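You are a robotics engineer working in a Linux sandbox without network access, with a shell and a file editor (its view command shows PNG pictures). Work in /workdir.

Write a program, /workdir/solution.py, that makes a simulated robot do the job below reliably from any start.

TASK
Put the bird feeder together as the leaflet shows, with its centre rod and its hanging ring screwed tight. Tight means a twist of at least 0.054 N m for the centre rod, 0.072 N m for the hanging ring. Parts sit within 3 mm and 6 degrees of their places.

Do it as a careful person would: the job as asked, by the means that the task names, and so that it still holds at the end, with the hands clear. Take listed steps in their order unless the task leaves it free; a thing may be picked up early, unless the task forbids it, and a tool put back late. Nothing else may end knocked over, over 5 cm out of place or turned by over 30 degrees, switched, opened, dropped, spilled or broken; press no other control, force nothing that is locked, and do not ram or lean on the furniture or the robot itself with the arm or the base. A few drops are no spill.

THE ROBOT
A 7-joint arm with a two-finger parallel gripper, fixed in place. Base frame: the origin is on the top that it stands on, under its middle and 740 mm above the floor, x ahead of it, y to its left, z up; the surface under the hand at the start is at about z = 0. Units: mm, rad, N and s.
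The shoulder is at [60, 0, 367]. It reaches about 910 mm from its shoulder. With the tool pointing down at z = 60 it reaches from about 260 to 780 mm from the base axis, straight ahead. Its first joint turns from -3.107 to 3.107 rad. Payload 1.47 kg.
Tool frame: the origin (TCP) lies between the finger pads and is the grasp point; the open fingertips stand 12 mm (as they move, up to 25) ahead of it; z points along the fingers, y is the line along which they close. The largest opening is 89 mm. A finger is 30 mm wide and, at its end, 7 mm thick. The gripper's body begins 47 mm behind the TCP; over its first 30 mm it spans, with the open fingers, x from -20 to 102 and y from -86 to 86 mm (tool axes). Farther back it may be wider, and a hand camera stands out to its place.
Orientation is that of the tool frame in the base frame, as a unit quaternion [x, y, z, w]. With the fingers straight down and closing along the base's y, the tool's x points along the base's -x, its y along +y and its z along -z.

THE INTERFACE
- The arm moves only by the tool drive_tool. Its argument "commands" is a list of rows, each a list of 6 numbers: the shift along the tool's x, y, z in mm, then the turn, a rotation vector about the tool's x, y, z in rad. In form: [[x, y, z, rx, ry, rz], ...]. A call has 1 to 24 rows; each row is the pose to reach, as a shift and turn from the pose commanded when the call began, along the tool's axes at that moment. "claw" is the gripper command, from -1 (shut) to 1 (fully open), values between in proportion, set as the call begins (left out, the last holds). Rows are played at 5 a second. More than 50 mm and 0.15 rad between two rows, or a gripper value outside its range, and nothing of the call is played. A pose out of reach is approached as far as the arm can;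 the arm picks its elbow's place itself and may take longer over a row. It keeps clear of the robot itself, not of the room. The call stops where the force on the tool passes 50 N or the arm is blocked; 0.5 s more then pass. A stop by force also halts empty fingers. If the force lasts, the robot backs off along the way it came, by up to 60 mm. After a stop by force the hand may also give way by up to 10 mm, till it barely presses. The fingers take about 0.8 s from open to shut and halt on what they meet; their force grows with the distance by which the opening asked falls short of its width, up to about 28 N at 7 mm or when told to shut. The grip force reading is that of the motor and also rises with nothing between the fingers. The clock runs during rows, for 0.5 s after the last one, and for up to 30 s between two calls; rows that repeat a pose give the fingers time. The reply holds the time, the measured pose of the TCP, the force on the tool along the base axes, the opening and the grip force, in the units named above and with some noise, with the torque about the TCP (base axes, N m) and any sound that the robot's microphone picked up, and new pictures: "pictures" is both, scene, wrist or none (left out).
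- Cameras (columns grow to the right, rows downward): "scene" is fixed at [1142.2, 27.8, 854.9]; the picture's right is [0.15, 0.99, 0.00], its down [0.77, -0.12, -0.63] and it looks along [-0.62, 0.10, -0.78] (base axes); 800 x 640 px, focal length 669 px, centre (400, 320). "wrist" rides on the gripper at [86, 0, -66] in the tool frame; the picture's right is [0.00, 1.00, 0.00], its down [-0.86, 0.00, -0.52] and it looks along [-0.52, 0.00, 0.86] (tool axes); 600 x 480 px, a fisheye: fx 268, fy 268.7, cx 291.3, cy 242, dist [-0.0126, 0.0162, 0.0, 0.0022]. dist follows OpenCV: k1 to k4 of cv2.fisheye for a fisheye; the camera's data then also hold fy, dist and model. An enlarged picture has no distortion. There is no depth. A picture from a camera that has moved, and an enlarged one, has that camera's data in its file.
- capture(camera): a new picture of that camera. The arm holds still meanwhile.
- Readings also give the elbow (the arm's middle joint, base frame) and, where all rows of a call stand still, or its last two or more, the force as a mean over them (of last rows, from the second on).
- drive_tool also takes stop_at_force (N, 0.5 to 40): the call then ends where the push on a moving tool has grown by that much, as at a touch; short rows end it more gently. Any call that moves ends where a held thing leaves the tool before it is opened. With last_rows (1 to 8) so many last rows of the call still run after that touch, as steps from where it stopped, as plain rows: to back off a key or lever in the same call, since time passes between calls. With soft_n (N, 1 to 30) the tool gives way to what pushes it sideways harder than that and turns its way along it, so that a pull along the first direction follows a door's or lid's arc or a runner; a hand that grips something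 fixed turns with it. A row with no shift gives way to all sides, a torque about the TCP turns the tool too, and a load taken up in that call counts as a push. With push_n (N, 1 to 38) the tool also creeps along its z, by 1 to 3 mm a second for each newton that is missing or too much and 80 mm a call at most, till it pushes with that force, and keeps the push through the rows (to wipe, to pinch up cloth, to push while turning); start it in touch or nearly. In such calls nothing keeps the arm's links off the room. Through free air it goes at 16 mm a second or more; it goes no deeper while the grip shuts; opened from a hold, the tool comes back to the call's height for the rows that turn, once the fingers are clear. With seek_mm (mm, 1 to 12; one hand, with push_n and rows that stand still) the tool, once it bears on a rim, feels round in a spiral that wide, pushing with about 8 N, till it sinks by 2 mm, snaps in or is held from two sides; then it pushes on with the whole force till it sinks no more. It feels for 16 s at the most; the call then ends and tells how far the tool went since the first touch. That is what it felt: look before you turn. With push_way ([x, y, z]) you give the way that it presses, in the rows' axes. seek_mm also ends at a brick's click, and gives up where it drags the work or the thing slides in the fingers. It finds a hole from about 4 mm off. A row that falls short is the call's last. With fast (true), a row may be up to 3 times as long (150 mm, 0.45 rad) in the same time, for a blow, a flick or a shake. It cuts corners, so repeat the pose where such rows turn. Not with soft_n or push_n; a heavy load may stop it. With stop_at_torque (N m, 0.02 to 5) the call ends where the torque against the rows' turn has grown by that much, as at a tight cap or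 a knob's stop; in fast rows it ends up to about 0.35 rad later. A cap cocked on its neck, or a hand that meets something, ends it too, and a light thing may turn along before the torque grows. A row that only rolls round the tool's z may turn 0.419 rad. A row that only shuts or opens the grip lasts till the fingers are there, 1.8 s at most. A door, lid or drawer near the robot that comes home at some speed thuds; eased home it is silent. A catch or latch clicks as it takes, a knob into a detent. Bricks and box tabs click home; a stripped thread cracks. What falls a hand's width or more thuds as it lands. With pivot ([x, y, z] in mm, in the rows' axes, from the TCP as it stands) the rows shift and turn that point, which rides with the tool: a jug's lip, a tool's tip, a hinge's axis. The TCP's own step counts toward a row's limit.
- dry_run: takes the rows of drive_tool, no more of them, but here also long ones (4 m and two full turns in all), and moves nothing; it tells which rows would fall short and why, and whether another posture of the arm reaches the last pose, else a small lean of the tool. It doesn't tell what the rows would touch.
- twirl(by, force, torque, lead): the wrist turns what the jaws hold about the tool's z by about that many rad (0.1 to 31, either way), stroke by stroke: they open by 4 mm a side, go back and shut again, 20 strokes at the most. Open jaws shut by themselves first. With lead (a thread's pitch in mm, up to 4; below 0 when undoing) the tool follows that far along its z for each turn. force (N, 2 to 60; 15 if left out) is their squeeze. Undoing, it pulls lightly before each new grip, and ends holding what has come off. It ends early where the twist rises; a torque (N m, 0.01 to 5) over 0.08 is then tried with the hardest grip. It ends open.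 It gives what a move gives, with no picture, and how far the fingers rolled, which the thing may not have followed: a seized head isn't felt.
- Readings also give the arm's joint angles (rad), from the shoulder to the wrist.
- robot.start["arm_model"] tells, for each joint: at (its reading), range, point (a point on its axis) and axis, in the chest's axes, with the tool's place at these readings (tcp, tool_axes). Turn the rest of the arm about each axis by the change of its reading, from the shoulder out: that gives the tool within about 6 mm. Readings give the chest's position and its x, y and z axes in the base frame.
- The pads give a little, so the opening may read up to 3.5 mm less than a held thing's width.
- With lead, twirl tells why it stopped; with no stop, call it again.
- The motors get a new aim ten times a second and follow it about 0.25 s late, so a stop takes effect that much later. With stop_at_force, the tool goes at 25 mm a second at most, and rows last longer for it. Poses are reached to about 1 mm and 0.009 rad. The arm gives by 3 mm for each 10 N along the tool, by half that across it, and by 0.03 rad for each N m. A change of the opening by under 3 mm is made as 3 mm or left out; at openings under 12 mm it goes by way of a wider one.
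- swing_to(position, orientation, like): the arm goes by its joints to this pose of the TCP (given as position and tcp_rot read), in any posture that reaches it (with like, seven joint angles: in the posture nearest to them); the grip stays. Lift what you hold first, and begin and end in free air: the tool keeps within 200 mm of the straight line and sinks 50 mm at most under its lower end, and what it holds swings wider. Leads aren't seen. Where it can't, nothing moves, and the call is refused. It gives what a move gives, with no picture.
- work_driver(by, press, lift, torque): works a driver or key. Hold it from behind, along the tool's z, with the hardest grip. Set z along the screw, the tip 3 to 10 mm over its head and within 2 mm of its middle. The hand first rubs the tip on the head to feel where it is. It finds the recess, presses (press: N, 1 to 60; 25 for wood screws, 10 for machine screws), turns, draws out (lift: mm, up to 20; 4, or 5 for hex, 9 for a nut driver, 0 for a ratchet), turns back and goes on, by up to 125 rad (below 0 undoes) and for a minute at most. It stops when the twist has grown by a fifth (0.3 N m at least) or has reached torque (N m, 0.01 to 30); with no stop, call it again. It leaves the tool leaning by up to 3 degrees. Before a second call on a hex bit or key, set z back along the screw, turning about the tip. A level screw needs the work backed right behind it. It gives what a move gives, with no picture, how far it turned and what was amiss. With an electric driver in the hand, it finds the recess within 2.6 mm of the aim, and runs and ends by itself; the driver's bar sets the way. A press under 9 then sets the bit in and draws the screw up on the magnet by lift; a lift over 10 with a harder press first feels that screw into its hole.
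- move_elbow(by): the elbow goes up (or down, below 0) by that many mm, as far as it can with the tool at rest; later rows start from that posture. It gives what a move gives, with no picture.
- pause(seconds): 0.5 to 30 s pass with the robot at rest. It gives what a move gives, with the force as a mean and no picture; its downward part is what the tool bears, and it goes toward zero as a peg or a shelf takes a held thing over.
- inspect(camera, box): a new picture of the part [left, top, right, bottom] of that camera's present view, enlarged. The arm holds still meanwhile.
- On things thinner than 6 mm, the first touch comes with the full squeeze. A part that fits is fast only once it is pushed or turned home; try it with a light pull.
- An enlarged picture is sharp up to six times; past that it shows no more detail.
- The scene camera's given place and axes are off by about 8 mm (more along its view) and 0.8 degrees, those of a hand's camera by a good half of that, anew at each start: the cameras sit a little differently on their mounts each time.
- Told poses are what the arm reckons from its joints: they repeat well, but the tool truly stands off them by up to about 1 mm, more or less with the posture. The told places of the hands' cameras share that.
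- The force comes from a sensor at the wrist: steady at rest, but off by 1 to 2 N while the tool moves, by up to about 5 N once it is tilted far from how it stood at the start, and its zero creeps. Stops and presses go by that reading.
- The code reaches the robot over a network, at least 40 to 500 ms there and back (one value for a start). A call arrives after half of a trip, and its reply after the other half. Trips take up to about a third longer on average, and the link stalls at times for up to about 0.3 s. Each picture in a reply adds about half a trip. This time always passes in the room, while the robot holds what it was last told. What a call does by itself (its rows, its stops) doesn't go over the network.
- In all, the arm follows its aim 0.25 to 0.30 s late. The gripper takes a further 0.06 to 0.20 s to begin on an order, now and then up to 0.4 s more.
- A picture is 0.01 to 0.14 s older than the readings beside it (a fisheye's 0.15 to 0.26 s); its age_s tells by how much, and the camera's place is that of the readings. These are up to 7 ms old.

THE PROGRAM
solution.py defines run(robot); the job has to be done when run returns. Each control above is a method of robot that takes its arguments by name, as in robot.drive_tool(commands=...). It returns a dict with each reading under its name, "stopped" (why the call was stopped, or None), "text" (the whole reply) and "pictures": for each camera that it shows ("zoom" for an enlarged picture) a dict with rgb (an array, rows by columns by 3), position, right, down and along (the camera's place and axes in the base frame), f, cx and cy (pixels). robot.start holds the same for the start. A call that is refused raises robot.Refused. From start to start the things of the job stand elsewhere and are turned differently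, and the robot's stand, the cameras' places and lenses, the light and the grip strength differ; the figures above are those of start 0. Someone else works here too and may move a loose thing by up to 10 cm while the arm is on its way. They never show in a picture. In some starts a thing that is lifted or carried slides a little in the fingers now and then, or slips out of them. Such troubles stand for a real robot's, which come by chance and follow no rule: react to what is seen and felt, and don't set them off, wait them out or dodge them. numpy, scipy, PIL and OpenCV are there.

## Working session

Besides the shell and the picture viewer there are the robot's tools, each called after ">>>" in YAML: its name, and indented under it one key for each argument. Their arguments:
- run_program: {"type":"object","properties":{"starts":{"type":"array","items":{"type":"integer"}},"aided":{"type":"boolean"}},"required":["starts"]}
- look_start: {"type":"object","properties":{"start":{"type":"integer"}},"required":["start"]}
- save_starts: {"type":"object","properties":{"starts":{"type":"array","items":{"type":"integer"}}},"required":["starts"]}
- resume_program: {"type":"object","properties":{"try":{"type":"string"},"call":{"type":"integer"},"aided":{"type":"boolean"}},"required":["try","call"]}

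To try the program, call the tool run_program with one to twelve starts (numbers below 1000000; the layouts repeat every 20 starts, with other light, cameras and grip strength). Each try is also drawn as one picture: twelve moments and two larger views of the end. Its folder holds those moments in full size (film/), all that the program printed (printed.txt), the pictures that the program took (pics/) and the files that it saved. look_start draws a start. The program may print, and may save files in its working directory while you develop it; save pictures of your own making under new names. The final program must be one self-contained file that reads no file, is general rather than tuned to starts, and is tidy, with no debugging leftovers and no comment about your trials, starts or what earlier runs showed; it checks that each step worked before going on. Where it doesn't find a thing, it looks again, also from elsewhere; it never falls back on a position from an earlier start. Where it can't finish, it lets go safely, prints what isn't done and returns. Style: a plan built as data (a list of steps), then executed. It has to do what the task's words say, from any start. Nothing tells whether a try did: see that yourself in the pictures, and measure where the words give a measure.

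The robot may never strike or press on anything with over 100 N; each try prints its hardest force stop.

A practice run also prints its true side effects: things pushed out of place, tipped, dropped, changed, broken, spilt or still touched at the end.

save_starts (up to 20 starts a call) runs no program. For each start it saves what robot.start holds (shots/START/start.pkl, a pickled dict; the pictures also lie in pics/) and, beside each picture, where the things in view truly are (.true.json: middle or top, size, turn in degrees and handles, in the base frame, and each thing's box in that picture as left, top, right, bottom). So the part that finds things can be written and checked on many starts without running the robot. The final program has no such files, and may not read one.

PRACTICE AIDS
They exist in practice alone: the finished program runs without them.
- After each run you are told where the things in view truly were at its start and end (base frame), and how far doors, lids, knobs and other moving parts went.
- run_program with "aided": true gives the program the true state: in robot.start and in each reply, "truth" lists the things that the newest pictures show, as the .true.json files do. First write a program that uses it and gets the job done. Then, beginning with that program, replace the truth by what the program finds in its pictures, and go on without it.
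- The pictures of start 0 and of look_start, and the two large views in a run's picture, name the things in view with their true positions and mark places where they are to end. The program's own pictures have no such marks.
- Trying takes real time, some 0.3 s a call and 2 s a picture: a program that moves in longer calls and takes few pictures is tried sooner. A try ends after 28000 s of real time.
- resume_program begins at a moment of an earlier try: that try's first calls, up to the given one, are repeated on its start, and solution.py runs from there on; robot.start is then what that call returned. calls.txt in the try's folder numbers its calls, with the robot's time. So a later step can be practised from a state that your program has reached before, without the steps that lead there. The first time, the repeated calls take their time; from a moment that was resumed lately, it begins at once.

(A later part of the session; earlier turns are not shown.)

```bash
cd /workdir; cat src/a_geom.py src/b_shapes.py
```

```text
"""Assembles the bird feeder in the order of its leaflet.

The hand camera is calibrated on the feeder base. Every part is found by fitting
its outline to pictures, measured again in the fingers, set in its place by
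sight and touch, and checked there. Units: mm, rad, N. Poses are 4 x 4 matrices.
"""
import copy
import functools
import itertools
from dataclasses import dataclass

import cv2
import numpy as np
from scipy.optimize import least_squares
from scipy.spatial import ConvexHull
from scipy.spatial.transform import Rotation

rad = np.radians
norm = np.linalg.norm
inv = np.linalg.inv
UP = np.array([0.0, 0.0, 1.0])
QUARTERS = [k * np.pi / 2 for k in range(4)]


class Trouble(Exception):
    """A step did not work; the message says what was seen or felt."""


# ---------------------------------------------------------------- geometry

def turn(vector):
    return cv2.Rodrigues(np.array(vector, float))[0]


def turn_of(matrix):
    return Rotation.from_matrix(matrix[:3, :3]).as_rotvec()


def pose(position=(0, 0, 0), rotation=(0, 0, 0)):
    """A pose from a position and a rotation matrix or rotation vector."""
    result = np.eye(4)
    result[:3, :3] = rotation if np.ndim(rotation) == 2 else turn(rotation)
    result[:3, 3] = position
    return result


def spin(angle):
    return pose(rotation=(0, 0, angle))


def carry(frame, points):
    return np.asarray(points, float) @ frame[:3, :3].T + frame[:3, 3]


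def shifted(frame, shift):
    return pose(frame[:3, 3] + shift, frame[:3, :3])


def raised(frame, height):
    return shifted(frame, height * UP)


def heading(frame):
    return np.arctan2(frame[1, 0], frame[0, 0])


def lean(frame):
    """The angle between a frame's z and the vertical."""
    return np.arccos(np.clip(frame[2, 2], -1, 1))


def level(frame, height=0.0):
    """The frame set upright at a height."""
    return pose((*frame[:2, 3], height), (0, 0, heading(frame)))


def apart(a, b):
    return norm(a[:3, 3] - b[:3, 3])


def wrap(angle, period=2 * np.pi):
    return (angle + period / 2) % period - period / 2


def unit(vector):
    return vector / (norm(vector, axis=-1, keepdims=True) + 1e-12)


def around(axis, count):
    """Unit vectors evenly spread around an axis."""
    axis = unit(np.asarray(axis, float))
    first = unit(np.cross(axis, (0, 1, 0) if abs(axis[1]) < 0.9 else (1, 0, 0)))
    angles = np.arange(count) * 2 * np.pi / count
    return np.outer(np.cos(angles), first) + np.outer(np.sin(angles), np.cross(axis, first))


def along(a, b, step, margin=0.0):
    """Points on the line from a to b, a margin clear of its ends."""
    length = norm(b - a)
    margin = min(margin, length / 3)
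    count = max(2, int(np.ceil((length - 2 * margin) / step)) + 1)
    return a + np.outer(np.linspace(margin, length - margin, count), unit(b - a))


def corners(low, high):
    return np.array(list(itertools.product(*zip(low, high))), float)


def pointing_down(yaw, pitch=0.0, roll=0.0):
    """Tool axes with x along yaw; pitch swings the fingers toward x, roll about x."""
    return turn((0, 0, yaw)) @ np.diag([1.0, -1, -1]) @ turn((0, pitch, 0)) @ turn((roll, 0, 0))


class Solid:
    """A convex lump: its bounding planes and points along its edges."""

    def __init__(self, vertices):
        hull = ConvexHull(vertices)
        self.planes = np.unique(hull.equations.round(5), axis=0)
        self.centre = (vertices.min(0) + vertices.max(0)) / 2
        self.radius = norm(vertices - self.centre, axis=1).max()
        self.vertices = vertices
        points = []
        for face, others in enumerate(hull.neighbors):
            for k, other in enumerate(others):
                if other > face and hull.equations[face, :3] @ hull.equations[other, :3] < 0.9999:
                    a, b = vertices[np.delete(hull.simplices[face], k)]
                    points.append(along(a, b, max(4.0, self.radius / 20)))
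        self.points = np.unique(np.vstack(points).round(2), axis=0)

    def distance(self, points):
        return (points @ self.planes[:, :3].T + self.planes[:, 3]).max(1)

    def hides(self, points, eye):
        depth = points @ self.planes[:, :3].T + self.planes[:, 3] + 0.2
        slope = (eye - points) @ self.planes[:, :3].T
        crossing = -depth / np.where(abs(slope) < 1e-9, 1e-9, slope)
        enters = np.where(slope < 0, crossing, 0).max(1)
        leaves = np.where(slope >= 0, crossing, 1).min(1)
        return np.maximum(enters, 0) < np.minimum(leaves, 1)


class Shape:
    """A rigid thing: convex lumps and the edges that show in a picture. Parts can lie on its floor."""

    def __init__(self, clear=False, floor=-np.inf):
        self.clear, self.floor = clear, floor
        self.solids, self.lines, self.circles, self.flanks = [], [], [], []

    def lump(self, vertices):
        self.solids.append(Solid(np.asarray(vertices, float)))

    def block(self, low, high, frame=np.eye(4), seen=True):
        points = carry(frame, corners(low, high))
        self.lump(points)
        if seen:
            self.lines += [(points[i], points[i | bit]) for i in range(8) for bit in (1, 2, 4) if not i & bit]

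    def square(self, low, high, z, frame=np.eye(4)):
        points = carry(frame, corners((*low, z), (*high, z)))[[0, 2, 6, 4]]
        self.lines += list(zip(points, np.roll(points, 1, 0)))

    def circle(self, centre, radius, axis=UP):
        self.circles.append((np.array(centre, float), radius, unit(np.array(axis, float))))

    def round(self, a, b, radius, radius_b=None, rims=(True, True)):
        """A cylinder or cone from a to b."""
        a, b = np.array(a, float), np.array(b, float)
        radius_b = radius if radius_b is None else radius_b
        ring = around(b - a, 16)
        self.lump(np.r_[a + radius * ring, b + radius_b * ring])
        self.flanks.append((a, b, radius, radius_b))
        for shown, centre, size in zip(rims, (a, b), (radius, radius_b)):
            if shown:
                self.circle(centre, size, b - a)

    def vertices(self):
        return np.vstack([solid.vertices for solid in self.solids])

    def centre(self):
        return (self.vertices.min(0) + self.vertices.max(0)) / 2

    def radius(self):
        return norm(self.vertices - self.centre, axis=1).max()

    def balls(self):
        return np.array([s.centre for s in self.solids]), np.array([s.radius for s in self.solids])

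    def core(self):
        """Some points spread through the inside."""
        points = np.random.default_rng(0).uniform(self.vertices.min(0), self.vertices.max(0), (600, 3))
        return points[np.min([solid.distance(points) for solid in self.solids], 0) < -0.7][:30]

    def outline(self, eye, step):
        """Points on the edges, with their directions, for an eye in the shape's frame."""
        lines = list(self.lines)
        for a, b, radius, radius_b in self.flanks:
            axis = unit(b - a)
            height = (eye - a) @ axis
            out = eye - a - height * axis
            cosine = (radius + (radius_b - radius) * height / norm(b - a)) / (norm(out) + 1e-9)
            if abs(cosine) < 1:
                for side in (-1, 1):
                    way = cosine * unit(out) + side * np.sqrt(1 - cosine ** 2) * np.cross(axis, unit(out))
                    lines.append((a + radius * way, b + radius_b * way))
        points = [along(a, b, step, 1.0) for a, b in lines]
        ways = [np.tile(unit(b - a), (len(p), 1)) for (a, b), p in zip(lines, points)]
        for centre, radius, axis in self.circles:
            ring = around(axis, max(12, int(2 * np.pi * radius / step)))
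            points.append(centre + radius * ring)
            ways.append(np.cross(axis, ring))
        return np.vstack(points), np.vstack(ways)

    def hides(self, points, eye):
        """Which points the shape hides from an eye, all in its own frame."""
        hidden = np.zeros(len(points), bool)
        sight = unit(points - eye)
        for solid in self.solids:
            near = ~hidden & (norm(np.cross(sight, solid.centre - eye), axis=1) < solid.radius)
            if near.any():
                hidden[near] = solid.hides(points[near], eye)
        return hidden


@dataclass
class Body:
    shape: Shape
    pose: np.ndarray

    @property
    def centre(self):
        return carry(self.pose, self.shape.centre)

    @property
    def vertices(self):
        return carry(self.pose, self.shape.vertices)

    def hides(self, points, eye):
        back = inv(self.pose)
        return self.shape.hides(carry(back, points), carry(back, eye))

    def distance(self, points):
        local = carry(inv(self.pose), points)
        return np.min([solid.distance(local) for solid in self.shape.solids], 0)


class Group(Shape):
    """Several bodies that are looked for as one, in the frame of the first."""

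    def __init__(self, bodies):
        super().__init__()
        self.members = [Body(body.shape, inv(bodies[0].pose) @ body.pose) for body in bodies]
        self.vertices = np.vstack([member.vertices for member in self.members])

    def outline(self, eye, step):
        lines = [(member.pose, *member.shape.outline(carry(inv(member.pose), eye), step)) for member in self.members]
        return (np.vstack([carry(at, points) for at, points, _ in lines]),
                np.vstack([ways @ at[:3, :3].T for at, _, ways in lines]))

    def hides(self, points, eye):
        return np.any([member.hides(points, eye) for member in self.members if not member.shape.clear], 0)


def gap_between(a, b, limit):
    """The room between two bodies, counted up to a limit."""
    if norm(a.centre - b.centre) - a.shape.radius - b.shape.radius > limit:
        return limit
    there = inv(b.pose) @ a.pose
    back = inv(there)
    (centres_a, radii_a), (centres_b, radii_b) = a.shape.balls, b.shape.balls
    rough = norm(carry(there, centres_a)[:, None] - centres_b, axis=2) - radii_a[:, None] - radii_b
    for i, j in zip(*np.nonzero(rough < limit)):
        one, other = a.shape.solids[i], b.shape.solids[j]
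        if other.distance(carry(there, one.centre[None]))[0] - one.radius > limit:
            continue
        if one.distance(carry(back, other.centre[None]))[0] - other.radius > limit:
            continue
        limit = min(limit, other.distance(carry(there, one.points)).min(),
                    one.distance(carry(back, other.points)).min())
    return limit


# ---------------------------------------------------------------- the things
# A part's frame lies in the middle of its foot, with z up as it stands in the feeder.

TRAY_FLOOR, TRAY_RIM = 4.0, 11.0
SOCKET, SOCKET_TOP, BASE_FLOOR = 40.0, 26.0, 8.0
LEDGE, LEDGE_TOP, PIN = 83.0, 22.0, 28.0
STUD_TOP, ROD_FOOT = 24.0, 14.0
WIDEST = 89.0


def base_shape():
    shape = Shape(floor=BASE_FLOOR)
    shape.block((-73, -73, 0), (73, 73, BASE_FLOOR), seen=False)
    for side in map(spin, QUARTERS):
        shape.block((72, -73, 0), (75, 73, 26), side, seen=False)
        shape.block((74, -38, 0), (91, 38, LEDGE_TOP), side)
        shape.block((SOCKET - 11.3, SOCKET - 11.3, BASE_FLOOR - 1), (SOCKET + 11.3, SOCKET + 11.3, SOCKET_TOP), side)
        shape.square((SOCKET - 9.3,) * 2, (SOCKET + 9.3,) * 2, SOCKET_TOP, side)
        for y in (-PIN, PIN):
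            shape.circle(carry(side, (LEDGE, y, LEDGE_TOP)), 3.4)
    shape.round((0, 0, BASE_FLOOR), (0, 0, ROD_FOOT), 5, rims=(False, True))
    shape.round((0, 0, ROD_FOOT), (0, 0, STUD_TOP - 1), 3, rims=(False, False))
    shape.circle((0, 0, STUD_TOP), 2)
    return shape


def rod_shape():
    shape = Shape()
    shape.round((0, 0, 0), (0, 0, 147), 5)
    shape.round((0, 0, 147), (0, 0, 159), 2.8, rims=(False, False))
    shape.circle((0, 0, 160), 2.0)
    return shape


def funnel_shape(radius, brim, neck, shoulder, top):
    shape = Shape()
    shape.round((0, 0, 0), (0, 0, brim), radius, rims=(True, False))
    shape.round((0, 0, brim), (0, 0, shoulder), radius, neck)
    shape.round((0, 0, shoulder), (0, 0, top), neck, rims=(False, True))
    shape.circle((0, 0, top), 5.6)
    return shape


def post_shape():
    shape = Shape()
    shape.block((-4.2, -4.2, 0), (4.2, 4.2, 100), seen=False)
    for side in map(spin, QUARTERS):
        shape.block((2.2, 2.2, 0), (7.9, 7.9, 100), side, seen=False)
        path = carry(side, [(7.9, 2.2, 0), (7.9, 7.9, 0), (2.2, 7.9, 0)])
        shape.lines += [(point, point + 100 * UP) for point in path]
        shape.lines += [(path[k] + z * UP, path[k + 1] + z * UP) for k in (0, 1) for z in (0, 100)]
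        for z in (0, 100):
            notch = carry(side, [(7.9, 2.2, z), (4.2, 2.2, z), (4.2, -2.2, z), (7.9, -2.2, z)])
            shape.lines += list(zip(notch, notch[1:]))
    return shape


def pane_shape():
    shape = Shape(clear=True)
    shape.block((-35.5, -1.5, 0), (35.5, 1.5, 80))
    return shape


def perch_shape():
    shape = Shape()
    shape.round((-43.6, 0, 36), (43.6, 0, 36), 6)
    for x in (-PIN, PIN):
        shape.round((x, 0, 0), (x, 0, 31), 3, rims=(True, False))
    return shape


def frame_shape():
    shape = Shape()
    shape.block((-52.3, -52.3, 0), (52.3, 52.3, 11.5))
    shape.round((0, 0, 11.5), (0, 0, 23), 10.7, rims=(False, True))
    shape.circle((0, 0, 23), 5.6)
    for side in map(spin, QUARTERS):
        shape.square((5, 5), (32.6, 32.6), 11.5, side)
    return shape


def washer_shape():
    shape = Shape()
    shape.round((0, 0, 0), (0, 0, 7), 15.45)
    shape.circle((0, 0, 7), 6.3)
    return shape


def ring_shape():
    shape = Shape()
    shape.round((0, 0, 0), (0, 0, 13), 11.9)
    shape.round((0, 0, 13), (0, 0, 16), 11.9, 8.8, rims=(False, True))
    loop = (0, 0, 28) + 13.1 * around((0, 1, 0), 14)
    for a, b in zip(loop, np.roll(loop, 1, 0)):
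        shape.round(a, b, 2.8, rims=(False, False))
    return shape


def tray_shape(low, high):
    shape = Shape(floor=TRAY_FLOOR)
    (x0, y0), (x1, y1) = low, high
    shape.block((x0, y0, 0), (x1, y1, TRAY_FLOOR), seen=False)
    for a, b in (((x0, y0), (x1, y0 + 4)), ((x0, y1 - 4), (x1, y1)), ((x0, y0), (x0 + 4, y1)), ((x1 - 4, y0), (x1, y1))):
        shape.block((*a, 0), (*b, TRAY_RIM), seen=False)
    for x in (x0, x1):
        shape.lines.append((np.array([x, y0 + 12, TRAY_RIM]), np.array([x, y1 - 12, TRAY_RIM])))
    for y in (y0, y1):
        shape.lines.append((np.array([x0 + 12, y, TRAY_RIM]), np.array([x1 - 12, y, TRAY_RIM])))
    return shape


HOLDERS = {
    "rod": [pose((193.5, 0, TRAY_FLOOR))],
    "post": [pose((48 * k, 0, TRAY_FLOOR)) for k in range(4)],
    "pane": [pose((167.6, 73.6 + 47 * k, TRAY_FLOOR)) for k in range(4)],
    "perch": [pose((29.9, 73.6 + 47 * k, TRAY_FLOOR)) for k in range(4)],
}
HOLDER_DEPTH = {"rod": 25.0, "post": 12.0, "pane": 14.0, "perch": 14.0}


def rack_shape():
    """The tray with the holders; its frame lies in the first post's holder."""
    shape = tray_shape((-31.2, -49.7), (225.8, 246))
    for kind, half in (("post", (11, 11)), ("pane", (39, 5)), ("perch", (37.9, 7.8))):
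        for holder in HOLDERS[kind]:
            shape.block((-half[0], -half[1], -1), (*half, HOLDER_DEPTH[kind]), holder)
    foot = HOLDERS["rod"][0][:3, 3]
    shape.round(foot, foot + HOLDER_DEPTH["rod"] * UP, 8.7)
    return shape


def leaflet_shape():
    """The standing leaflet; its frame lies in the middle of its lower edge."""
    shape = Shape()
    foot, top, back = (np.array([[-208.0, y, z], [208.0, y, z]]) for y, z in ((0, 0), (140, 267), (200, 0)))
    shape.lump(np.r_[foot, top, back])
    shape.lines += [(foot[0], foot[1]), (foot[0], top[0]), (foot[1], top[1]), (top[0], top[1])]
    sheet = pose((0, -1, 0), (np.arctan2(267, 140), 0, 0))
    shape.square((-186, 196), (-110, 240), 0, sheet)
    shape.square((122, 19), (182, 79), 0, sheet)
    return shape


def stand_shape():
    """The robot's own stand and column, in the base frame."""
    shape = Shape()
    shape.block((-155, -131, 68), (137.5, 217, 101.5), seen=False)
    shape.round((0, 0, 0), (0, 0, 68), 113, rims=(False, False))
    shape.round((60, 0, 102), (60, 0, 420), 60, rims=(False, False))
    return shape


def mast_shape():
    shape = Shape()
    shape.round((-108, 172, 102), (-108, 172, 1000), 30)
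    return shape


def fingertip(opening):
    """How far the fingertips stand ahead of the TCP: they swing on links."""
    return np.sqrt(55.0 ** 2 - (opening / 2 - 9) ** 2) - 30.0


@functools.lru_cache(None)
def hand_shape(opening, camera=True):
    shape = Shape()
    tip, inner = fingertip(opening), opening / 2
    for side in (spin(0), spin(np.pi)):
        rim = [(x * sign, z) for sign in (-1, 1) for x, z in ((15.5, tip - 39), (15.5, tip - 3), (12.5, tip))]
        shape.lump(carry(side, [(x, y, z) for x, z in rim for y in (inner, inner + 7)]))
        shape.block((-8.5, inner + 6, tip - 42), (8.5, inner + 13.5, tip - 8), side, seen=False)
        links = [(inner + 6, tip - 40), (inner + 20, tip - 40), (min(inner + 52, 87), tip - 62),
                 (min(inner + 52, 87), tip - 82), (45, -85), (12, -46)]
        shape.lump(carry(side, [(x, y, z) for y, z in links for x in (-14, 14)]))
    shape.lump(np.r_[corners((-25, -51, -47), (25, 51, -46)), corners((-37, -51, -150), (37, 51, -149))])
    shape.block((-57, -16, -120), (-30, 16, -78), seen=False)
    if camera:
        shape.lump([(x, y, z) for x, z in ((30, -128), (30, -110), (85, -95), (80, -86)) for y in (-6, 6)])
        shape.lump([(x, y, z) for x, z in ((73, -76), (95, -64), (108, -86), (86, -99)) for y in (-14, 14)])
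    return shape


SHAPES = {
    "base": base_shape(), "rod": rod_shape(), "cone": funnel_shape(27, 2.5, 9.5, 20.5, 34), "post": post_shape(),
    "pane": pane_shape(), "perch": perch_shape(), "frame": frame_shape(), "roof": funnel_shape(77.8, 2, 12.8, 22, 40),
    "washer": washer_shape(), "ring": ring_shape(), "rack": rack_shape(), "tray": tray_shape((-128.5, -148.5), (128.5, 148.5)),
    "leaflet": leaflet_shape(), "stand": stand_shape(), "mast": mast_shape(),
}


# Red and blue against green, and the brightness, as logarithms counted from the table's: usual values and spread.
COLOURS = {
    "base": ((-0.42, -0.4, 0), (0.2, 0.16, 9)), "frame": ((-0.32, -0.33, -0.45), (0.13, 0.13, 0.5)),
    "cone": ((0.26, -1.0, -0.1), (0.1, 0.3, 0.6)), "ring": ((0.34, -0.95, -0.45), (0.12, 0.35, 0.6)),
    "post": ((0.43, -0.39, -0.55), (0.09, 0.1, 0.45)), "roof": ((0.67, -0.63, -0.5), (0.15, 0.16, 0.7)),
    "perch": ((0.26, -0.37, -0.1), (0.06, 0.08, 0.4)), "washer": ((0.07, -0.02, -1.05), (0.1, 0.13, 0.3)),
    "rod": ((0.08, -0.12, -0.3), (0.13, 0.18, 0.5)), "pane": ((0, -0.04, -0.05), (0.06, 0.09, 0.35)),
}


# ---------------------------------------------------------------- grips and the plan

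@dataclass(eq=False)
class Grip:
    """The tool's pose in the part's frame, and the part's width between the pads."""
    tool: np.ndarray
    width: float
    cost: float = 0.0

    @property
    def opening(self):
        return min(self.width + 10, WIDEST)


def grips(point, width, yaws=(0,), pitches=(0,), rolls=(0,), pad=(0, 6), aside=0.0, cost=0.0):
    """Grips that put a point of the part on a point of the pads; angles in degrees.

    pad tells how far that point lies toward the pads' low corner, and behind their tips.
    aside moves the grip toward the side that the hand leans to.
    """
    made = []
    for yaw, pitch, roll in itertools.product(yaws, pitches, rolls):
        axes = pointing_down(*rad([yaw, pitch, roll]))
        place = np.array(point) - axes @ (-pad[0] * np.sign(pitch), 0, fingertip(width) - pad[1])
        tool = pose(place - aside * unit(axes[:, 2] * (1, 1, 0)), axes)
        made.append(Grip(tool, width, cost + (abs(pitch) + abs(roll)) / 30 + 0.1 * (pitch < 0)))
    return made


def either(*angles):
    return [sign * angle for angle in angles for sign in (1, -1)]


@dataclass
class Kind:
    """How a kind of part is handled: the turns that leave it the same, its tilts at rest, its grips.

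    The first grip of a part that is screwed lies along its axis.
    """
    turns: list
    tilts: tuple
    grips: list


ANY_TURN = list(np.arange(24) * np.pi / 12)
LEANING = either(15, 25, 33, 40, 48)
KINDS = {
    "rod": Kind(ANY_TURN, (0, 90), [
        *grips((0, 0, 135), 10, pad=(0, 12)),
        *grips((0, 0, 132), 10, pitches=LEANING, pad=(0, 11)),
        *grips((0, 0, 105), 10, pitches=either(45, 60), pad=(-11, 4)),
        *grips((0, 0, 80), 10, pitches=either(90), pad=(0, 3.5))]),
    "cone": Kind(ANY_TURN, (0, 119), [
        *grips((0, 0, 28), 19, pitches=(0, *either(15, 28, 38, 44, 52, 58)), pad=(7.5, 4)),
        *grips((0, 0, 28), 19, pitches=either(75, 90), pad=(8.5, 4))]),
    "post": Kind(QUARTERS, (0, 90), [
        *grips((0, 0, 90), 15.8, pad=(0, 10)),
        *grips((0, 0, 88), 15.8, pitches=LEANING, pad=(6, 8)),
        *grips((0, 0, 72), 15.8, pitches=either(40, 50, 60), pad=(-11, 6)),
        *grips((0, 0, 50), 15.8, pitches=either(90), pad=(0, 5))]),
    "pane": Kind([0, np.pi], (0, 90), [
        *grips((0, 0, 72), 3, pitches=either(33, 40, 48), pad=(4, 7)),
        *grips((0, 0, 73), 3, pitches=either(20, 26, 33), pad=(4, 7), aside=10, cost=0.5),
        *grips((0, 0, 58), 71, yaws=(90,), pitches=either(45, 55), pad=(-13.7, 2)),
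        *grips((0, 0, 40), 71, yaws=(90,), pitches=either(90), pad=(0, 0.6))]),
    "perch": Kind([0, np.pi], (0, 85), [
        *grips((0, 0, 36), 12, pitches=(0, *either(15, 30)), rolls=(0, *either(14, 20, 26)), pad=(6, 8)),
        *grips((PIN, 0, 21.5), 6, yaws=either(90), pitches=either(45, 55), pad=(-12.2, 3.3)),
        *grips((0, 0, 36), 12, rolls=either(85), pad=(0, 4.5))]),
    "frame": Kind(QUARTERS, (0,), grips((0, 0, 18), 21.4, yaws=range(0, 90, 15), pitches=(0, *LEANING), pad=(10.5, 4.2))),
    "roof": Kind(ANY_TURN, (0,), grips((0, 0, 31), 25.6, pitches=(0, *LEANING), pad=(8, 5))),
    "washer": Kind(ANY_TURN, (0,), grips((0, 0, 4.5), 30, pitches=(0, *LEANING), pad=(12.5, 2.6))),
    "ring": Kind([0, np.pi], (0, 108), [
        *grips((0, 0, 30), 5.6, pad=(0, 11)),
        *grips((0, 0, 31), 5.6, pitches=LEANING, pad=(4, 8)),
        *grips((0, 0, 8), 23.8, yaws=either(0, 15), pitches=(0, *LEANING), pad=(10, 4), cost=1),
        *grips((0, 0, 7), 23.8, yaws=(90,), pitches=either(50, 60), pad=(6, 4), cost=1),
        *grips((0, 0, 7), 23.8, yaws=(90,), pitches=either(100), pad=(0, 7))]),
}


@dataclass
class Step:
    """A part goes to its seat in the base's frame, down through a mouth at that height.

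    The last mm of the way, as many as thread says, are screwed, until the twist is reached.
    """
    name: str
    seat: np.ndarray
    mouth: float
    thread: float = 0.0
    twist: float = 0.0


def on_each_side(kind, seat, mouth):
    return [Step(f"{kind} {k + 1}", spin(side) @ seat, mouth) for k, side in enumerate(QUARTERS)]


ROD_TOP = ROD_FOOT + 160
PLAN = [
    Step("rod 1", pose((0, 0, ROD_FOOT)), STUD_TOP, thread=4, twist=0.09),
    Step("cone", pose((0, 0, BASE_FLOOR)), ROD_TOP),
    *on_each_side("post", pose((SOCKET, SOCKET, BASE_FLOOR)), SOCKET_TOP),
    *on_each_side("pane", pose((0, SOCKET, SOCKET_TOP)), BASE_FLOOR + 100),
    *on_each_side("perch", pose((0, LEDGE, 8)), LEDGE_TOP),
    Step("frame", pose((0, 0, 101)), ROD_TOP),
    Step("roof", pose((0, 0, 116)), ROD_TOP),
    Step("washer", pose((0, 0, 156)), ROD_TOP),
    Step("ring", pose((0, 0, 163)), ROD_TOP, thread=7, twist=0.13),
]
```

```bash
cd /workdir; cat src/c_vision.py
```

```text
# ---------------------------------------------------------------- seeing

class View:
    """A picture with the pose of its camera (x right, y down, z ahead); tint is the table's colour in it."""

    def __init__(self, picture, tool=None, mount=None, covers=(), tint=(-0.08, 0.08, 0)):
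        self.rgb, self.tint = picture["rgb"], tint
        self.focal = np.array([picture["f"], picture.get("fy", picture["f"])])
        self.middle = np.array([picture["cx"], picture["cy"]])
        self.bend = picture.get("dist") if picture.get("model") == "fisheye" else None
        self.size = np.array(self.rgb.shape[1::-1])
        self.tool, self.covers = tool, list(covers)
        self.pose = told_pose(picture) if tool is None else tool @ mount
        self.tones = np.sqrt(self.rgb.astype(np.float32) + 4) * 16
        self.tones *= 170 / np.percentile(self.tones, 75)
        self.cache = {}
        self.open = self.inside(np.dstack(np.meshgrid(*map(np.arange, self.size)))).astype(np.float32)

    @property
    def eye(self):
        return self.pose[:3, 3]

    def pixels(self, local):
        """Picture places of points given in the camera's frame."""
        if self.bend is None:
            flat = local[..., :2] / np.maximum(local[..., 2:], 1e-3)
        else:
            out = norm(local[..., :2], axis=-1, keepdims=True) + 1e-9
            angle = np.arctan2(out, local[..., 2:])
            flat = local[..., :2] / out * angle * np.polyval([*self.bend[::-1], 1], angle ** 2)
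        return self.middle + self.focal * flat

    def project(self, points):
        return self.pixels((points - self.eye) @ self.pose[:3, :3])

    def inside(self, pixels, margin=4):
        within = ((pixels > margin) & (pixels < self.size - 1 - margin)).all(-1)
        if self.bend is not None:
            within &= norm(pixels - self.middle, axis=-1) < 1.07 * self.focal[0] - margin
        return within

    def scale(self, point):
        """Pixels to a millimetre at a point."""
        offset = point - self.eye
        return self.focal[0] / max(norm(offset) if self.bend is not None else offset @ self.pose[:3, 2], 1.0)

    def blurred(self, sigma):
        sigma = round(max(sigma, 0.8), 1)
        if sigma not in self.cache:
            self.cache[sigma] = cv2.GaussianBlur(self.tones, (0, 0), sigma)
        return self.cache[sigma]

    def colours(self):
        """Red and blue against green, and the brightness against the picture's, as logarithms."""
        logs = np.log(cv2.GaussianBlur(self.rgb.astype(np.float32), (0, 0), 1.0) + 6)
        green = logs[..., 1:2]
        return np.concatenate([logs[..., [0, 2]] - green, green - np.percentile(green, 65)], -1)

    def likeness(self, kind):
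        """From 0 to 1, how much each pixel has the colour of a kind of part."""
        if kind not in self.cache:
            middle, spread = COLOURS[kind]
            self.cache[kind] = np.exp(-0.5 * (((self.colours() - self.tint - middle) / spread) ** 2).sum(-1)).astype(np.float32)
        return self.cache[kind]

    def without(self, bodies):
        """A copy in which a search passes over the bodies."""
        view = copy.copy(self)
        view.open = self.open.copy()
        for body in (*self.covers, *bodies):
            for solid in body.shape.solids:
                local = carry(inv(self.pose) @ body.pose, solid.points)
                local = local[local[:, 2] > 0.3 * norm(local, axis=1)]
                if len(local) > 2 and solid.vertices[:, 2].max() > body.shape.floor:
                    hull = cv2.convexHull(self.pixels(local).round().astype(np.int32))
                    cv2.fillConvexPoly(view.open, hull, 0)
                    cv2.polylines(view.open, [hull], True, 0, 2)
        return view

    def sees(self, points, covers=()):
        seen = self.inside(self.project(points))
        for body in (*self.covers, *covers):
            if not body.shape.clear and seen.any():
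                seen[seen] = ~body.hides(points[seen], self.eye)
        return seen


def told_pose(picture):
    u, _, v = np.linalg.svd(np.array([picture["right"], picture["down"], picture["along"]]).T)
    return pose(picture["position"], u @ v)


def sample(image, pixels):
    """The image's values at any array of picture places."""
    flat = np.clip(pixels, -1e4, 1e4).reshape(-1, 2).astype(np.float32)
    grid = np.resize(flat, (len(flat) // 2048 + 1, 2048, 2))
    values = cv2.remap(image, grid, None, cv2.INTER_LINEAR, borderMode=cv2.BORDER_REPLICATE)
    return values.reshape(grid.shape[0] * 2048, -1)[:len(flat)].reshape(*pixels.shape[:-1], -1)


def visible_edges(body, view, covers, spacing=6.0):
    """The body's edge points that the view shows, with their normals in the picture."""
    eye = carry(inv(body.pose), view.eye)
    points, ways = body.shape.outline(eye, max(spacing / view.scale(body.centre), 0.8))
    shown = ~body.shape.hides(points, eye)
    points, ways = carry(body.pose, points[shown]), ways[shown] @ body.pose[:3, :3].T
    shown = view.sees(points, covers) & (abs((unit(points - view.eye) * ways).sum(1)) < 0.985)
    points, ways = points[shown], ways[shown]
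    course = unit(view.project(points + 0.1 * ways) - view.project(points))
    return points, course[:, ::-1] * (-1, 1)


@dataclass
class Match:
    """Edge points of a body and where one view shows edges next to them."""
    points: np.ndarray
    normals: np.ndarray
    pixels: np.ndarray
    weights: np.ndarray
    scale: float

    def misses(self, view, points):
        return ((view.project(points) - self.pixels) * self.normals).sum(-1) / self.scale


def match_edges(body, view, covers, window):
    points, normals = visible_edges(body, view, covers)
    scale = view.scale(body.centre)
    if not len(points):
        return Match(points, normals, normals, np.zeros(0), scale)
    pixels, reach = view.project(points), max(window * scale, 1.5)
    steps = np.arange(-reach - 1, reach + 1.01, 0.5)
    across = pixels[:, None] + steps[:, None] * normals[:, None]
    course = (normals[:, ::-1] * (1, -1))[:, None]
    profile = np.mean([sample(view.blurred(0.8), across + k * course) for k in (-2, 0, 2)], 0)
    slope, steps = norm(profile[:, 2:] - profile[:, :-2], axis=2), steps[1:-1]
    peaks = (slope[:, 1:-1] >= slope[:, 2:]) & (slope[:, 1:-1] >= slope[:, :-2])
    merit = peaks * np.sqrt(slope[:, 1:-1]) * np.exp(-0.85 * (steps[1:-1] / reach) ** 2)
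    best, rows = merit.argmax(1) + 1, np.arange(len(points))
    before, top, after = (slope[rows, best + k] for k in (-1, 0, 1))
    offset = steps[best] + np.clip(0.25 * (before - after) / np.minimum(before - 2 * top + after, -1e-6), -0.3, 0.3)
    weights = np.clip((top - 1.8) / 4, 0, 1) * (merit.max(1) > 0)
    return Match(points, normals, pixels + offset[:, None] * normals, weights, scale)


def borne_out(body, views, covers=(), within=0.6):
    """For each visible point of the body's outline, whether the picture has an edge there."""
    hits = []
    for view in views:
        match = match_edges(body, view, covers, 2 * within)
        near = abs(match.misses(view, match.points)) < max(within, 0.8 / match.scale)
        hits.append(np.minimum(2 * match.weights, 1) * near)
    return np.concatenate(hits)


def support(body, views, covers=(), within=0.6):
    """The share of the body's visible outline that the pictures bear out."""
    hits = borne_out(body, views, covers, within)
    return hits.sum() / max(len(hits), 25)


def fit_outlines(sightings, placed, size, windows, first=None):
    """Fits some numbers, each expected near 0 with a spread of 1, to edges in pictures.

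    sightings holds (shape, view, covers); placed(numbers) gives the pose of each shape.
    first holds the poses at which edges are sought the first time, if other than these.
    """
    change = np.zeros(size)
    for window in windows:
        poses, first = first or placed(change), None
        matches = [match_edges(Body(shape, at), view, covers, window) for (shape, view, covers), at in zip(sightings, poses)]
        points = [carry(inv(at), match.points) for at, match in zip(poses, matches)]
        trust = np.concatenate([match.weights * min(1.0, 40 / (len(match.points) + 1)) for match in matches]) / 0.2 ** 2
        if len(trust) < 6:
            break

        def misses(numbers):
            return np.concatenate([match.misses(view, carry(at, local)) for match, (_, view, _), at, local
                                   in zip(matches, sightings, placed(numbers), points)])

        for _ in range(4):
            miss = misses(change)
            slopes = np.array([(misses(change + 1e-3 * step) - miss) / 1e-3 for step in np.eye(size)]).T
            weights = trust / (1 + (miss / max(0.35 * window, np.median(abs(miss)))) ** 2)
            change -= np.linalg.solve(slopes.T * weights @ slopes + np.eye(size), slopes.T @ (weights * miss) + change)
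    return change


def nudge(numbers, freedom):
    change = numbers * np.array(freedom, float)
    return pose(change[:3], change[3:])


def refine(body, views, freedom, covers=(), axes=None, windows=(1.6, 1.1, 0.8, 0.6)):
    """The body, moved to fit the pictures.

    freedom holds the expected errors in three shifts and three turns along axes;
    these are the base frame's, at the body's middle, if left out.
    """
    axes = pose(body.centre) if axes is None else axes

    def placed(numbers):
        return [axes @ nudge(numbers, freedom) @ inv(axes) @ body.pose] * len(views)

    numbers = fit_outlines([(body.shape, view, covers) for view in views], placed, 6, windows)
    return Body(body.shape, placed(numbers)[0])


def refit(body, views, freedom, covers, reach, swing, axes=None):
    """The body fitted where it is, or after a search if that fits clearly better; and its support."""
    tries = [refine(start, views, freedom, covers, axes)
             for start in (body, search(body, views, reach, swing, covers, axes, 0.7))]
    near, far = (support(tried, views, covers) for tried in tries)
    return (tries[1], far) if far > near + 0.05 else (tries[0], near)


def contrast(body, views, covers, shifts, step):
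    """For each shift of the body, how strongly the pictures change across its outline."""
    total, count = np.zeros(len(shifts)), 0
    for view in views:
        reach = max(0.6 * step * view.scale(body.centre), 1.2)
        points, normals = visible_edges(body, view, covers, max(7.0, 2 * reach))
        if len(points):
            pixels, image = view.project(points + shifts[:, None]), view.blurred(0.45 * reach)
            change = norm(sample(image, pixels + reach * normals) - sample(image, pixels - reach * normals), axis=2)
            total += (change / (change + 14) * sample(view.open, pixels)[..., 0]).sum(1)
            count += len(points)
    return total / max(count, 20)


def grid(reach, step):
    count = int(np.ceil(reach / step - 1e-6))
    return np.arange(-count, count + 1) * step


def plane_grid(reach, step):
    x, y = np.meshgrid(grid(reach[0], step), grid(reach[1], step))
    return np.stack([x, y, 0 * x], -1)


def search(body, views, reach, swing=0.0, covers=(), axes=None, finest=1.0):
    """Slides and turns the body in the x-y plane of axes to where its outline shows best."""
    axes = pose(body.centre) if axes is None else axes
    step = max(finest, reach / 10, body.shape.radius * swing / 24)
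    while True:
        shifts, best = plane_grid((reach, reach), step).reshape(-1, 3) @ axes[:3, :3].T, (-1, None)
        for angle in grid(swing, 1.5 * step / body.shape.radius):
            turned = Body(body.shape, axes @ spin(angle) @ inv(axes) @ body.pose)
            scores = contrast(turned, views, covers, shifts, step)
            best = max(best, (scores.max(), shifted(turned.pose, shifts[scores.argmax()])), key=lambda b: b[0])
        axes = shifted(axes, carry(best[1], body.shape.centre) - body.centre)
        body = Body(body.shape, best[1])
        if step <= finest:
            return body
        reach, swing = 1.5 * step, min(swing, 2 * step / body.shape.radius)
        step = max(finest, step / 2.5)


def greenest_spot(views):
    """Where on the table the pictures show the largest patch of the base's green."""
    points, green = plane_grid((700, 900), 6.0) + (400, 0, 14), 0
    for view in views:
        pixels = view.project(points)
        green = green + sample(view.likeness("base"), pixels)[..., 0] * view.inside(pixels)
    green = cv2.GaussianBlur(green.astype(np.float32), (0, 0), 7.5)
    return points.reshape(-1, 3)[green.argmax()] * (1, 1, 0)


def colouring(body, views, kind, shifts=np.zeros((1, 3))):
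    """For each shift of the body, how much its inside has the colour of its kind in every picture."""
    points = carry(body.pose, body.shape.core) + shifts[:, None]
    shares = [sample(view.likeness(kind) * view.open, view.project(points))[..., 0].mean(1) for view in views]
    return np.mean(shares, 0)


def resting(kind, tilt, yaw, place):
    """A loose part tipped about its x axis, with its middle over a place on which it rests."""
    body = Body(SHAPES[kind], spin(yaw) @ pose(rotation=(tilt, 0, 0)))
    body.pose = shifted(body.pose, place - (*body.centre[:2], body.vertices[:, 2].min()))
    return body


def hunt(kind, views, middle, reach, tilts):
    """The likeliest places of a loose part within reach of a point, as (score, body)."""
    shape, step = SHAPES[kind], 4.0
    shifts, finds = plane_grid((reach, reach), step).reshape(-1, 3), []
    for tilt in tilts:
        period = 2 * np.pi if tilt else 2 * np.pi / len(KINDS[kind].turns)
        for yaw in np.arange(0, period, min(1.6 * step / shape.radius, 0.5)):
            body = resting(kind, tilt, yaw, middle)
            colour = 0.15 + colouring(body, views, kind, shifts)
            near = np.argsort(-colour)[:len(shifts) // (1 if kind in ("pane", "rod") else 12)]
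            scores = colour[near] * contrast(body, views, (), shifts[near], step) ** 2
            finds += [(scores[k], Body(shape, shifted(body.pose, shifts[near[k]]))) for k in np.argsort(-scores)[:6]]
    chosen = []
    for score, body in sorted(finds, key=lambda find: -find[0]):
        if len(chosen) < 5 and not any(alike(body, other) for _, other in chosen):
            chosen.append((score, body))
    return chosen


def alike(a, b):
    return norm(a.centre - b.centre) < 0.5 * a.shape.radius and a.pose[:3, 2] @ b.pose[:3, 2] > 0.7


def lean_into_place(body, views, covers, reach=10.0, swing=0.35):
    """Fits a part that may lie in any way, searching plane by plane before the fine fit."""
    for scale in (1.0, 0.5):
        for roll, yaw in ((0, 0), (np.pi / 2, 0), (np.pi / 2, np.pi / 2)):
            axes = pose(body.centre, (0, 0, heading(body.pose) + yaw)) @ pose(rotation=(roll, 0, 0))
            body = search(body, views, scale * reach, scale * swing, covers, axes)
            body.pose = raised(body.pose, max(-body.vertices[:, 2].min(), 0))
    return refine(body, views, (2, 2, 2, 0.06, 0.06, 0.06), covers)
```

```bash
cd /workdir; cat src/d_arm.py
```

```text
# ---------------------------------------------------------------- the arm

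LINK_RADIUS = 58.0
LINE, SWING = "line", "swing"
ROUGHLY_KNOWN = {"leaflet": 12.0, "stand": 1.5}


class Joints:
    """The arm's model: where its tool and links stand at given joint angles."""

    def __init__(self, start):
        model = start["arm_model"]
        chest = pose(start["chest position"], np.array(start["chest axes"]).T)
        self.points = carry(chest, model["point"])
        self.axes = unit(np.array(model["axis"]) @ chest[:3, :3].T)
        self.tool = chest @ pose(model["tcp"], np.array(model["tool_axes"]).T)
        self.at = np.array(model["at"])
        self.low, self.high = np.array(model["range"]).T + [[0.08], [-0.08]]

    def forward(self, angles):
        """The tool's pose, and a point and the direction of each joint's axis."""
        rotation, shift, points, axes = np.eye(3), np.zeros(3), [], []
        for point, axis, angle in zip(self.points, self.axes, angles - self.at):
            points.append(rotation @ point + shift)
            axes.append(rotation @ axis)
            rotation = rotation @ turn(axis * angle)
            shift = points[-1] - rotation @ point
        return pose(shift, rotation) @ self.tool, np.array(points), np.array(axes)

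    def bearing(self, point):
        return np.arctan2(*(point - self.points[0])[1::-1])

    def wrist_turn(self, tool):
        """About how far the last joint stands from its middle at a tool pose."""
        level = turn(np.cross(tool[:3, 2], -UP)) @ tool[:3, :3]
        return wrap(self.bearing(carry(tool, (0, 0, -200))) - heading(level))

    def solve(self, tool):
        """Joint angles for a tool pose with the elbow and the forearm about upright, or None."""
        angles = np.array([self.bearing(carry(tool, (0, 0, -200))), 0, 0, 2.1, 0, 1.1, self.wrist_turn(tool)])
        upright = np.diag([0, 0, 0.02, 0, 0.012, 0, 0])
        for _ in range(25):
            now, points, axes = self.forward(angles)
            miss = np.r_[(tool - now)[:3, 3] / 300, cv2.Rodrigues(tool[:3, :3] @ now[:3, :3].T)[0][:, 0]]
            slopes = np.r_[np.cross(axes, now[:3, 3] - points).T / 300, axes.T, upright]
            step = np.linalg.solve(slopes.T @ slopes + 1e-4 * np.eye(7), slopes.T @ np.r_[miss, -upright @ angles])
            if norm(miss) < 3e-3 and norm(step) < 0.03:
                return angles
            angles = np.clip(angles + step * min(1.0, 0.5 / norm(step)), self.low, self.high)
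        return None

    def strain(self, angles):
        """How awkward a posture is: near a joint's end, stretched out or twisted."""
        room = np.minimum(angles - self.low, self.high - angles)
        return np.maximum(0.45 - room, 0).sum() + max(0.75 - angles[3], 0) + 0.1 * (angles[2] ** 2 + angles[4] ** 2)

    def links(self, angles):
        """Points along the middle of the arm, from the shoulder to the wrist."""
        tool, points, _ = self.forward(angles)
        chain = [points[1], points[2], points[3], points[5], carry(tool, (0, 0, -245)), carry(tool, (0, 0, -170))]
        return np.vstack([along(a, b, 30) for a, b in zip(chain, chain[1:])])


def between(start, goal, share):
    """The pose at a share of the straight way from start to goal."""
    return start @ pose(share * carry(inv(start), goal[:3, 3]), share * turn_of(inv(start) @ goal))


def distance(a, b):
    """How unlike two poses are, with a turn counted 100 mm out from its axis."""
    return apart(a, b) + 100 * norm(turn_of(inv(a) @ b))


class Slipped(Trouble):
    """The part in the fingers has left them."""


class Arm:
    """Moves the arm, works the fingers and takes pictures."""

    def __init__(self, robot):
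        self.robot = robot
        self.joints = Joints(robot.start)
        self.held, self.width = None, 0.0
        self.read(robot.start)
        self.mount = inv(self.tool) @ told_pose(robot.start["pictures"]["wrist"])
        self.lens = View(robot.start["pictures"]["wrist"])
        self.tint = self.lens.tint

    def read(self, reply, way=()):
        """Takes in a reply. Rows count from the commanded pose, the aim: it is kept track of along their way."""
        self.tool = pose(reply["position"], Rotation.from_quat(reply["tcp_rot"]).as_matrix())
        if reply["stopped"]:
            way = [between(a, b, share) for a, b in zip(way, way[1:]) for share in np.linspace(0, 1, 21)]
            way = sorted(way, key=lambda at: -distance(at, self.tool))
        close = way and distance(way[-1], self.tool) < 6
        self.aim = between(way[-1], self.tool, 0.15) if close else self.tool
        self.angles = np.array(reply["joint angles"])
        self.opening = reply["finger_gap"]
        self.force, self.moment = np.array(reply["ft_force"]), np.array(reply["moment"])
        self.stopped = reply["stopped"]
        if self.held and (self.opening < self.width - min(4.5, 0.8 * self.width) or "left the" in (self.stopped or "")):
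            self.held = None
            raise Slipped("the part slipped out of the fingers")
        return reply

    @property
    def hand(self):
        return Body(hand_shape(round(self.opening), camera=False), self.tool)

    @property
    def load(self):
        """The part in the fingers, where it is now."""
        return Body(self.held.shape, self.tool @ self.held.pose)

    def drive(self, rows, **options):
        rows = [[float(value) for value in row] for row in rows]
        way = [self.aim] + [self.aim @ pose(row[:3], row[3:]) for row in rows]
        return self.read(self.robot.drive_tool(commands=rows, **options), way)

    def line(self, goal, stride=35.0, rest=1, **options):
        """Goes straight to a pose; tells whether it got there without a stop."""
        while True:
            change = inv(self.aim) @ goal
            row = np.r_[change[:3, 3], turn_of(change)]
            count = int(max(norm(row[:3]) / stride, norm(row[3:]) / 0.13)) + 1
            shares = np.minimum(np.arange(1, count + rest + 1) / count, 1)[:24]
            self.drive(np.outer(shares, row), **options)
            if self.stopped or shares[-1] == 1:
                return not self.stopped

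    def rest(self):
        """Lets the arm come to rest, so that its readings hold for a picture."""
        self.drive([np.zeros(6)])

    def swing(self, goal, angles):
        orientation = Rotation.from_matrix(goal[:3, :3]).as_quat()
        self.read(self.robot.swing_to(position=goal[:3, 3].tolist(), orientation=orientation.tolist(), like=angles.tolist()), [goal])

    def fingers(self, opening):
        self.drive([np.zeros(6)] * 2, claw=float(np.clip(2 * opening / WIDEST - 1, -1, 1)))

    def look(self, points=None, margin=12.0):
        """A picture of the hand camera, enlarged around the points if any are given."""
        picture = None
        if points is not None:
            lens = self.lens
            pixels = lens.pixels(carry(inv(self.tool @ self.mount), np.atleast_2d(points)))
            half = np.ptp(pixels, axis=0).max() / 2 + margin * lens.focal[0] / norm(np.atleast_2d(points).mean(0) - carry(self.tool, self.mount[:3, 3]))
            half = np.clip(half, 30, 190)
            middle = np.clip((pixels.min(0) + pixels.max(0)) / 2, half, lens.size - half)
            box = np.r_[middle - half, middle + half].astype(int).tolist()
            picture = self.robot.inspect(camera="wrist", box=box)["pictures"]["zoom"]
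        picture = picture or self.robot.capture(camera="wrist")["pictures"]["wrist"]
        return View(picture, self.tool, self.mount, [self.hand], self.tint)


class Space:
    """What stands on the table, and the ways that keep clear of it."""

    def __init__(self, arm):
        self.arm, self.joints = arm, arm.joints
        self.things = {name: Body(SHAPES[name], np.eye(4)) for name in ("stand", "mast")}

    def others(self, *names):
        return [body for name, body in self.things.items() if name not in names]

    def clear(self, body, margin, skip=()):
        """Whether a body keeps a margin from the table and the things, and more from the leaflet."""
        if body.vertices[:, 2].min() < min(margin, 10):
            return False
        for name, other in self.things.items():
            need = margin + ROUGHLY_KNOWN.get(name, 0)
            if name not in skip and gap_between(body, other, need) < need:
                return False
        return True

    def free(self, tool, angles, opening, held, margin, skip=()):
        """Whether the arm, the hand and its load are all clear at one pose."""
        links = self.joints.links(angles)
        tall = [body for name, body in self.things.items() if name in ("leaflet", "mast", "rod 1")]
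        if min([links[:, 2].min()] + [body.distance(links).min() for body in tall]) < LINK_RADIUS + min(margin, 15):
            return False
        bodies = [Body(hand_shape(round(opening)), tool)] + ([Body(held.shape, tool @ held.pose)] if held else [])
        return all(self.clear(body, margin, skip) for body in bodies)

    def leg(self, start, angles, goal):
        """How the arm can go from one pose to another: (manner, goal, its angles), or None."""
        ends = self.joints.solve(goal)
        if ends is None:
            return None
        straight = abs(ends - angles).max() < 0.7 and abs(angles[2]) < 0.35
        length = max(apart(start, goal), 200 * abs(ends - angles).max())
        for share in np.linspace(0, 1, int(length / 18) + 2)[1:]:
            now = angles + share * (ends - angles)
            tool = between(start, goal, share) if straight else self.joints.forward(now)[0]
            margin = np.clip(0.25 * length * min(share, 1 - share), 3, 12 if straight else 30)
            if not self.free(tool, now, self.arm.opening, self.arm.held, margin):
                return None
        return LINE if straight else SWING, goal, ends

    def routes(self, goal):
        """Clear ways to a pose, as lists of legs: the lowest and most direct first."""
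        start, known = self.arm.tool, {}

        def exits(tool):
            lifts = [(h, raised(tool, h)) for h in (0, 50, 110, 180, 260)]
            return lifts + [(h + 30, tool @ pose((0, 0, -h))) for h in (70, 150) if tool[2, 2] > -0.98]

        middles = [(0, None)] + [(cost + 150, tool) for cost, tool in self.waypoints(start, goal)]
        ways = itertools.product(enumerate(exits(start)), enumerate(middles), enumerate(exits(goal)))
        for way in sorted(ways, key=lambda way: sum(cost for _, (cost, _) in way)):
            stops = [((k, index), tool) for k, (index, (_, tool)) in enumerate(way) if index] + [("goal", goal)]
            legs, name, tool, angles = [], "start", start, self.arm.angles
            for next_name, next_tool in stops:
                if (name, next_name) not in known:
                    known[name, next_name] = self.leg(tool, angles, next_tool)
                if known[name, next_name] is None:
                    break
                legs.append(known[name, next_name])
                name, (_, tool, angles) = next_name, legs[-1]
            else:
                yield legs

    def waypoints(self, start, goal):
        """Poses high over the middle of the work, with the hand pointing down."""
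        middle = self.things["base"].centre if "base" in self.things else start[:3, 3]
        bearing = self.joints.bearing(middle)
        yaw = bearing - (self.joints.wrist_turn(start) + self.joints.wrist_turn(goal)) / 2
        place = self.joints.points[0][:2] + 420 * np.array([np.cos(bearing), np.sin(bearing)])
        return [(z - 350, pose((*place, z), pointing_down(yaw))) for z in (350, 430, 520)]

    def travel(self, goal):
        """Goes through free air to a pose; where the robot refuses a swing, it tries another way."""
        for refusals in range(4):
            legs = next(itertools.islice(self.routes(goal), 3 * refusals, None), None)
            if legs is None:
                break
            try:
                for manner, tool, angles in legs:
                    self.arm.swing(tool, angles) if manner == SWING else self.arm.line(tool, 45)
                    if self.arm.stopped or apart(self.arm.tool, tool) > 8:
                        raise Trouble(f"the arm stopped on its way: {self.arm.stopped}")
                return
            except self.arm.robot.Refused:
                dbg("swing refused", xyz(tool), angles)
                continue
        raise Trouble("there is no clear way for the arm")
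```

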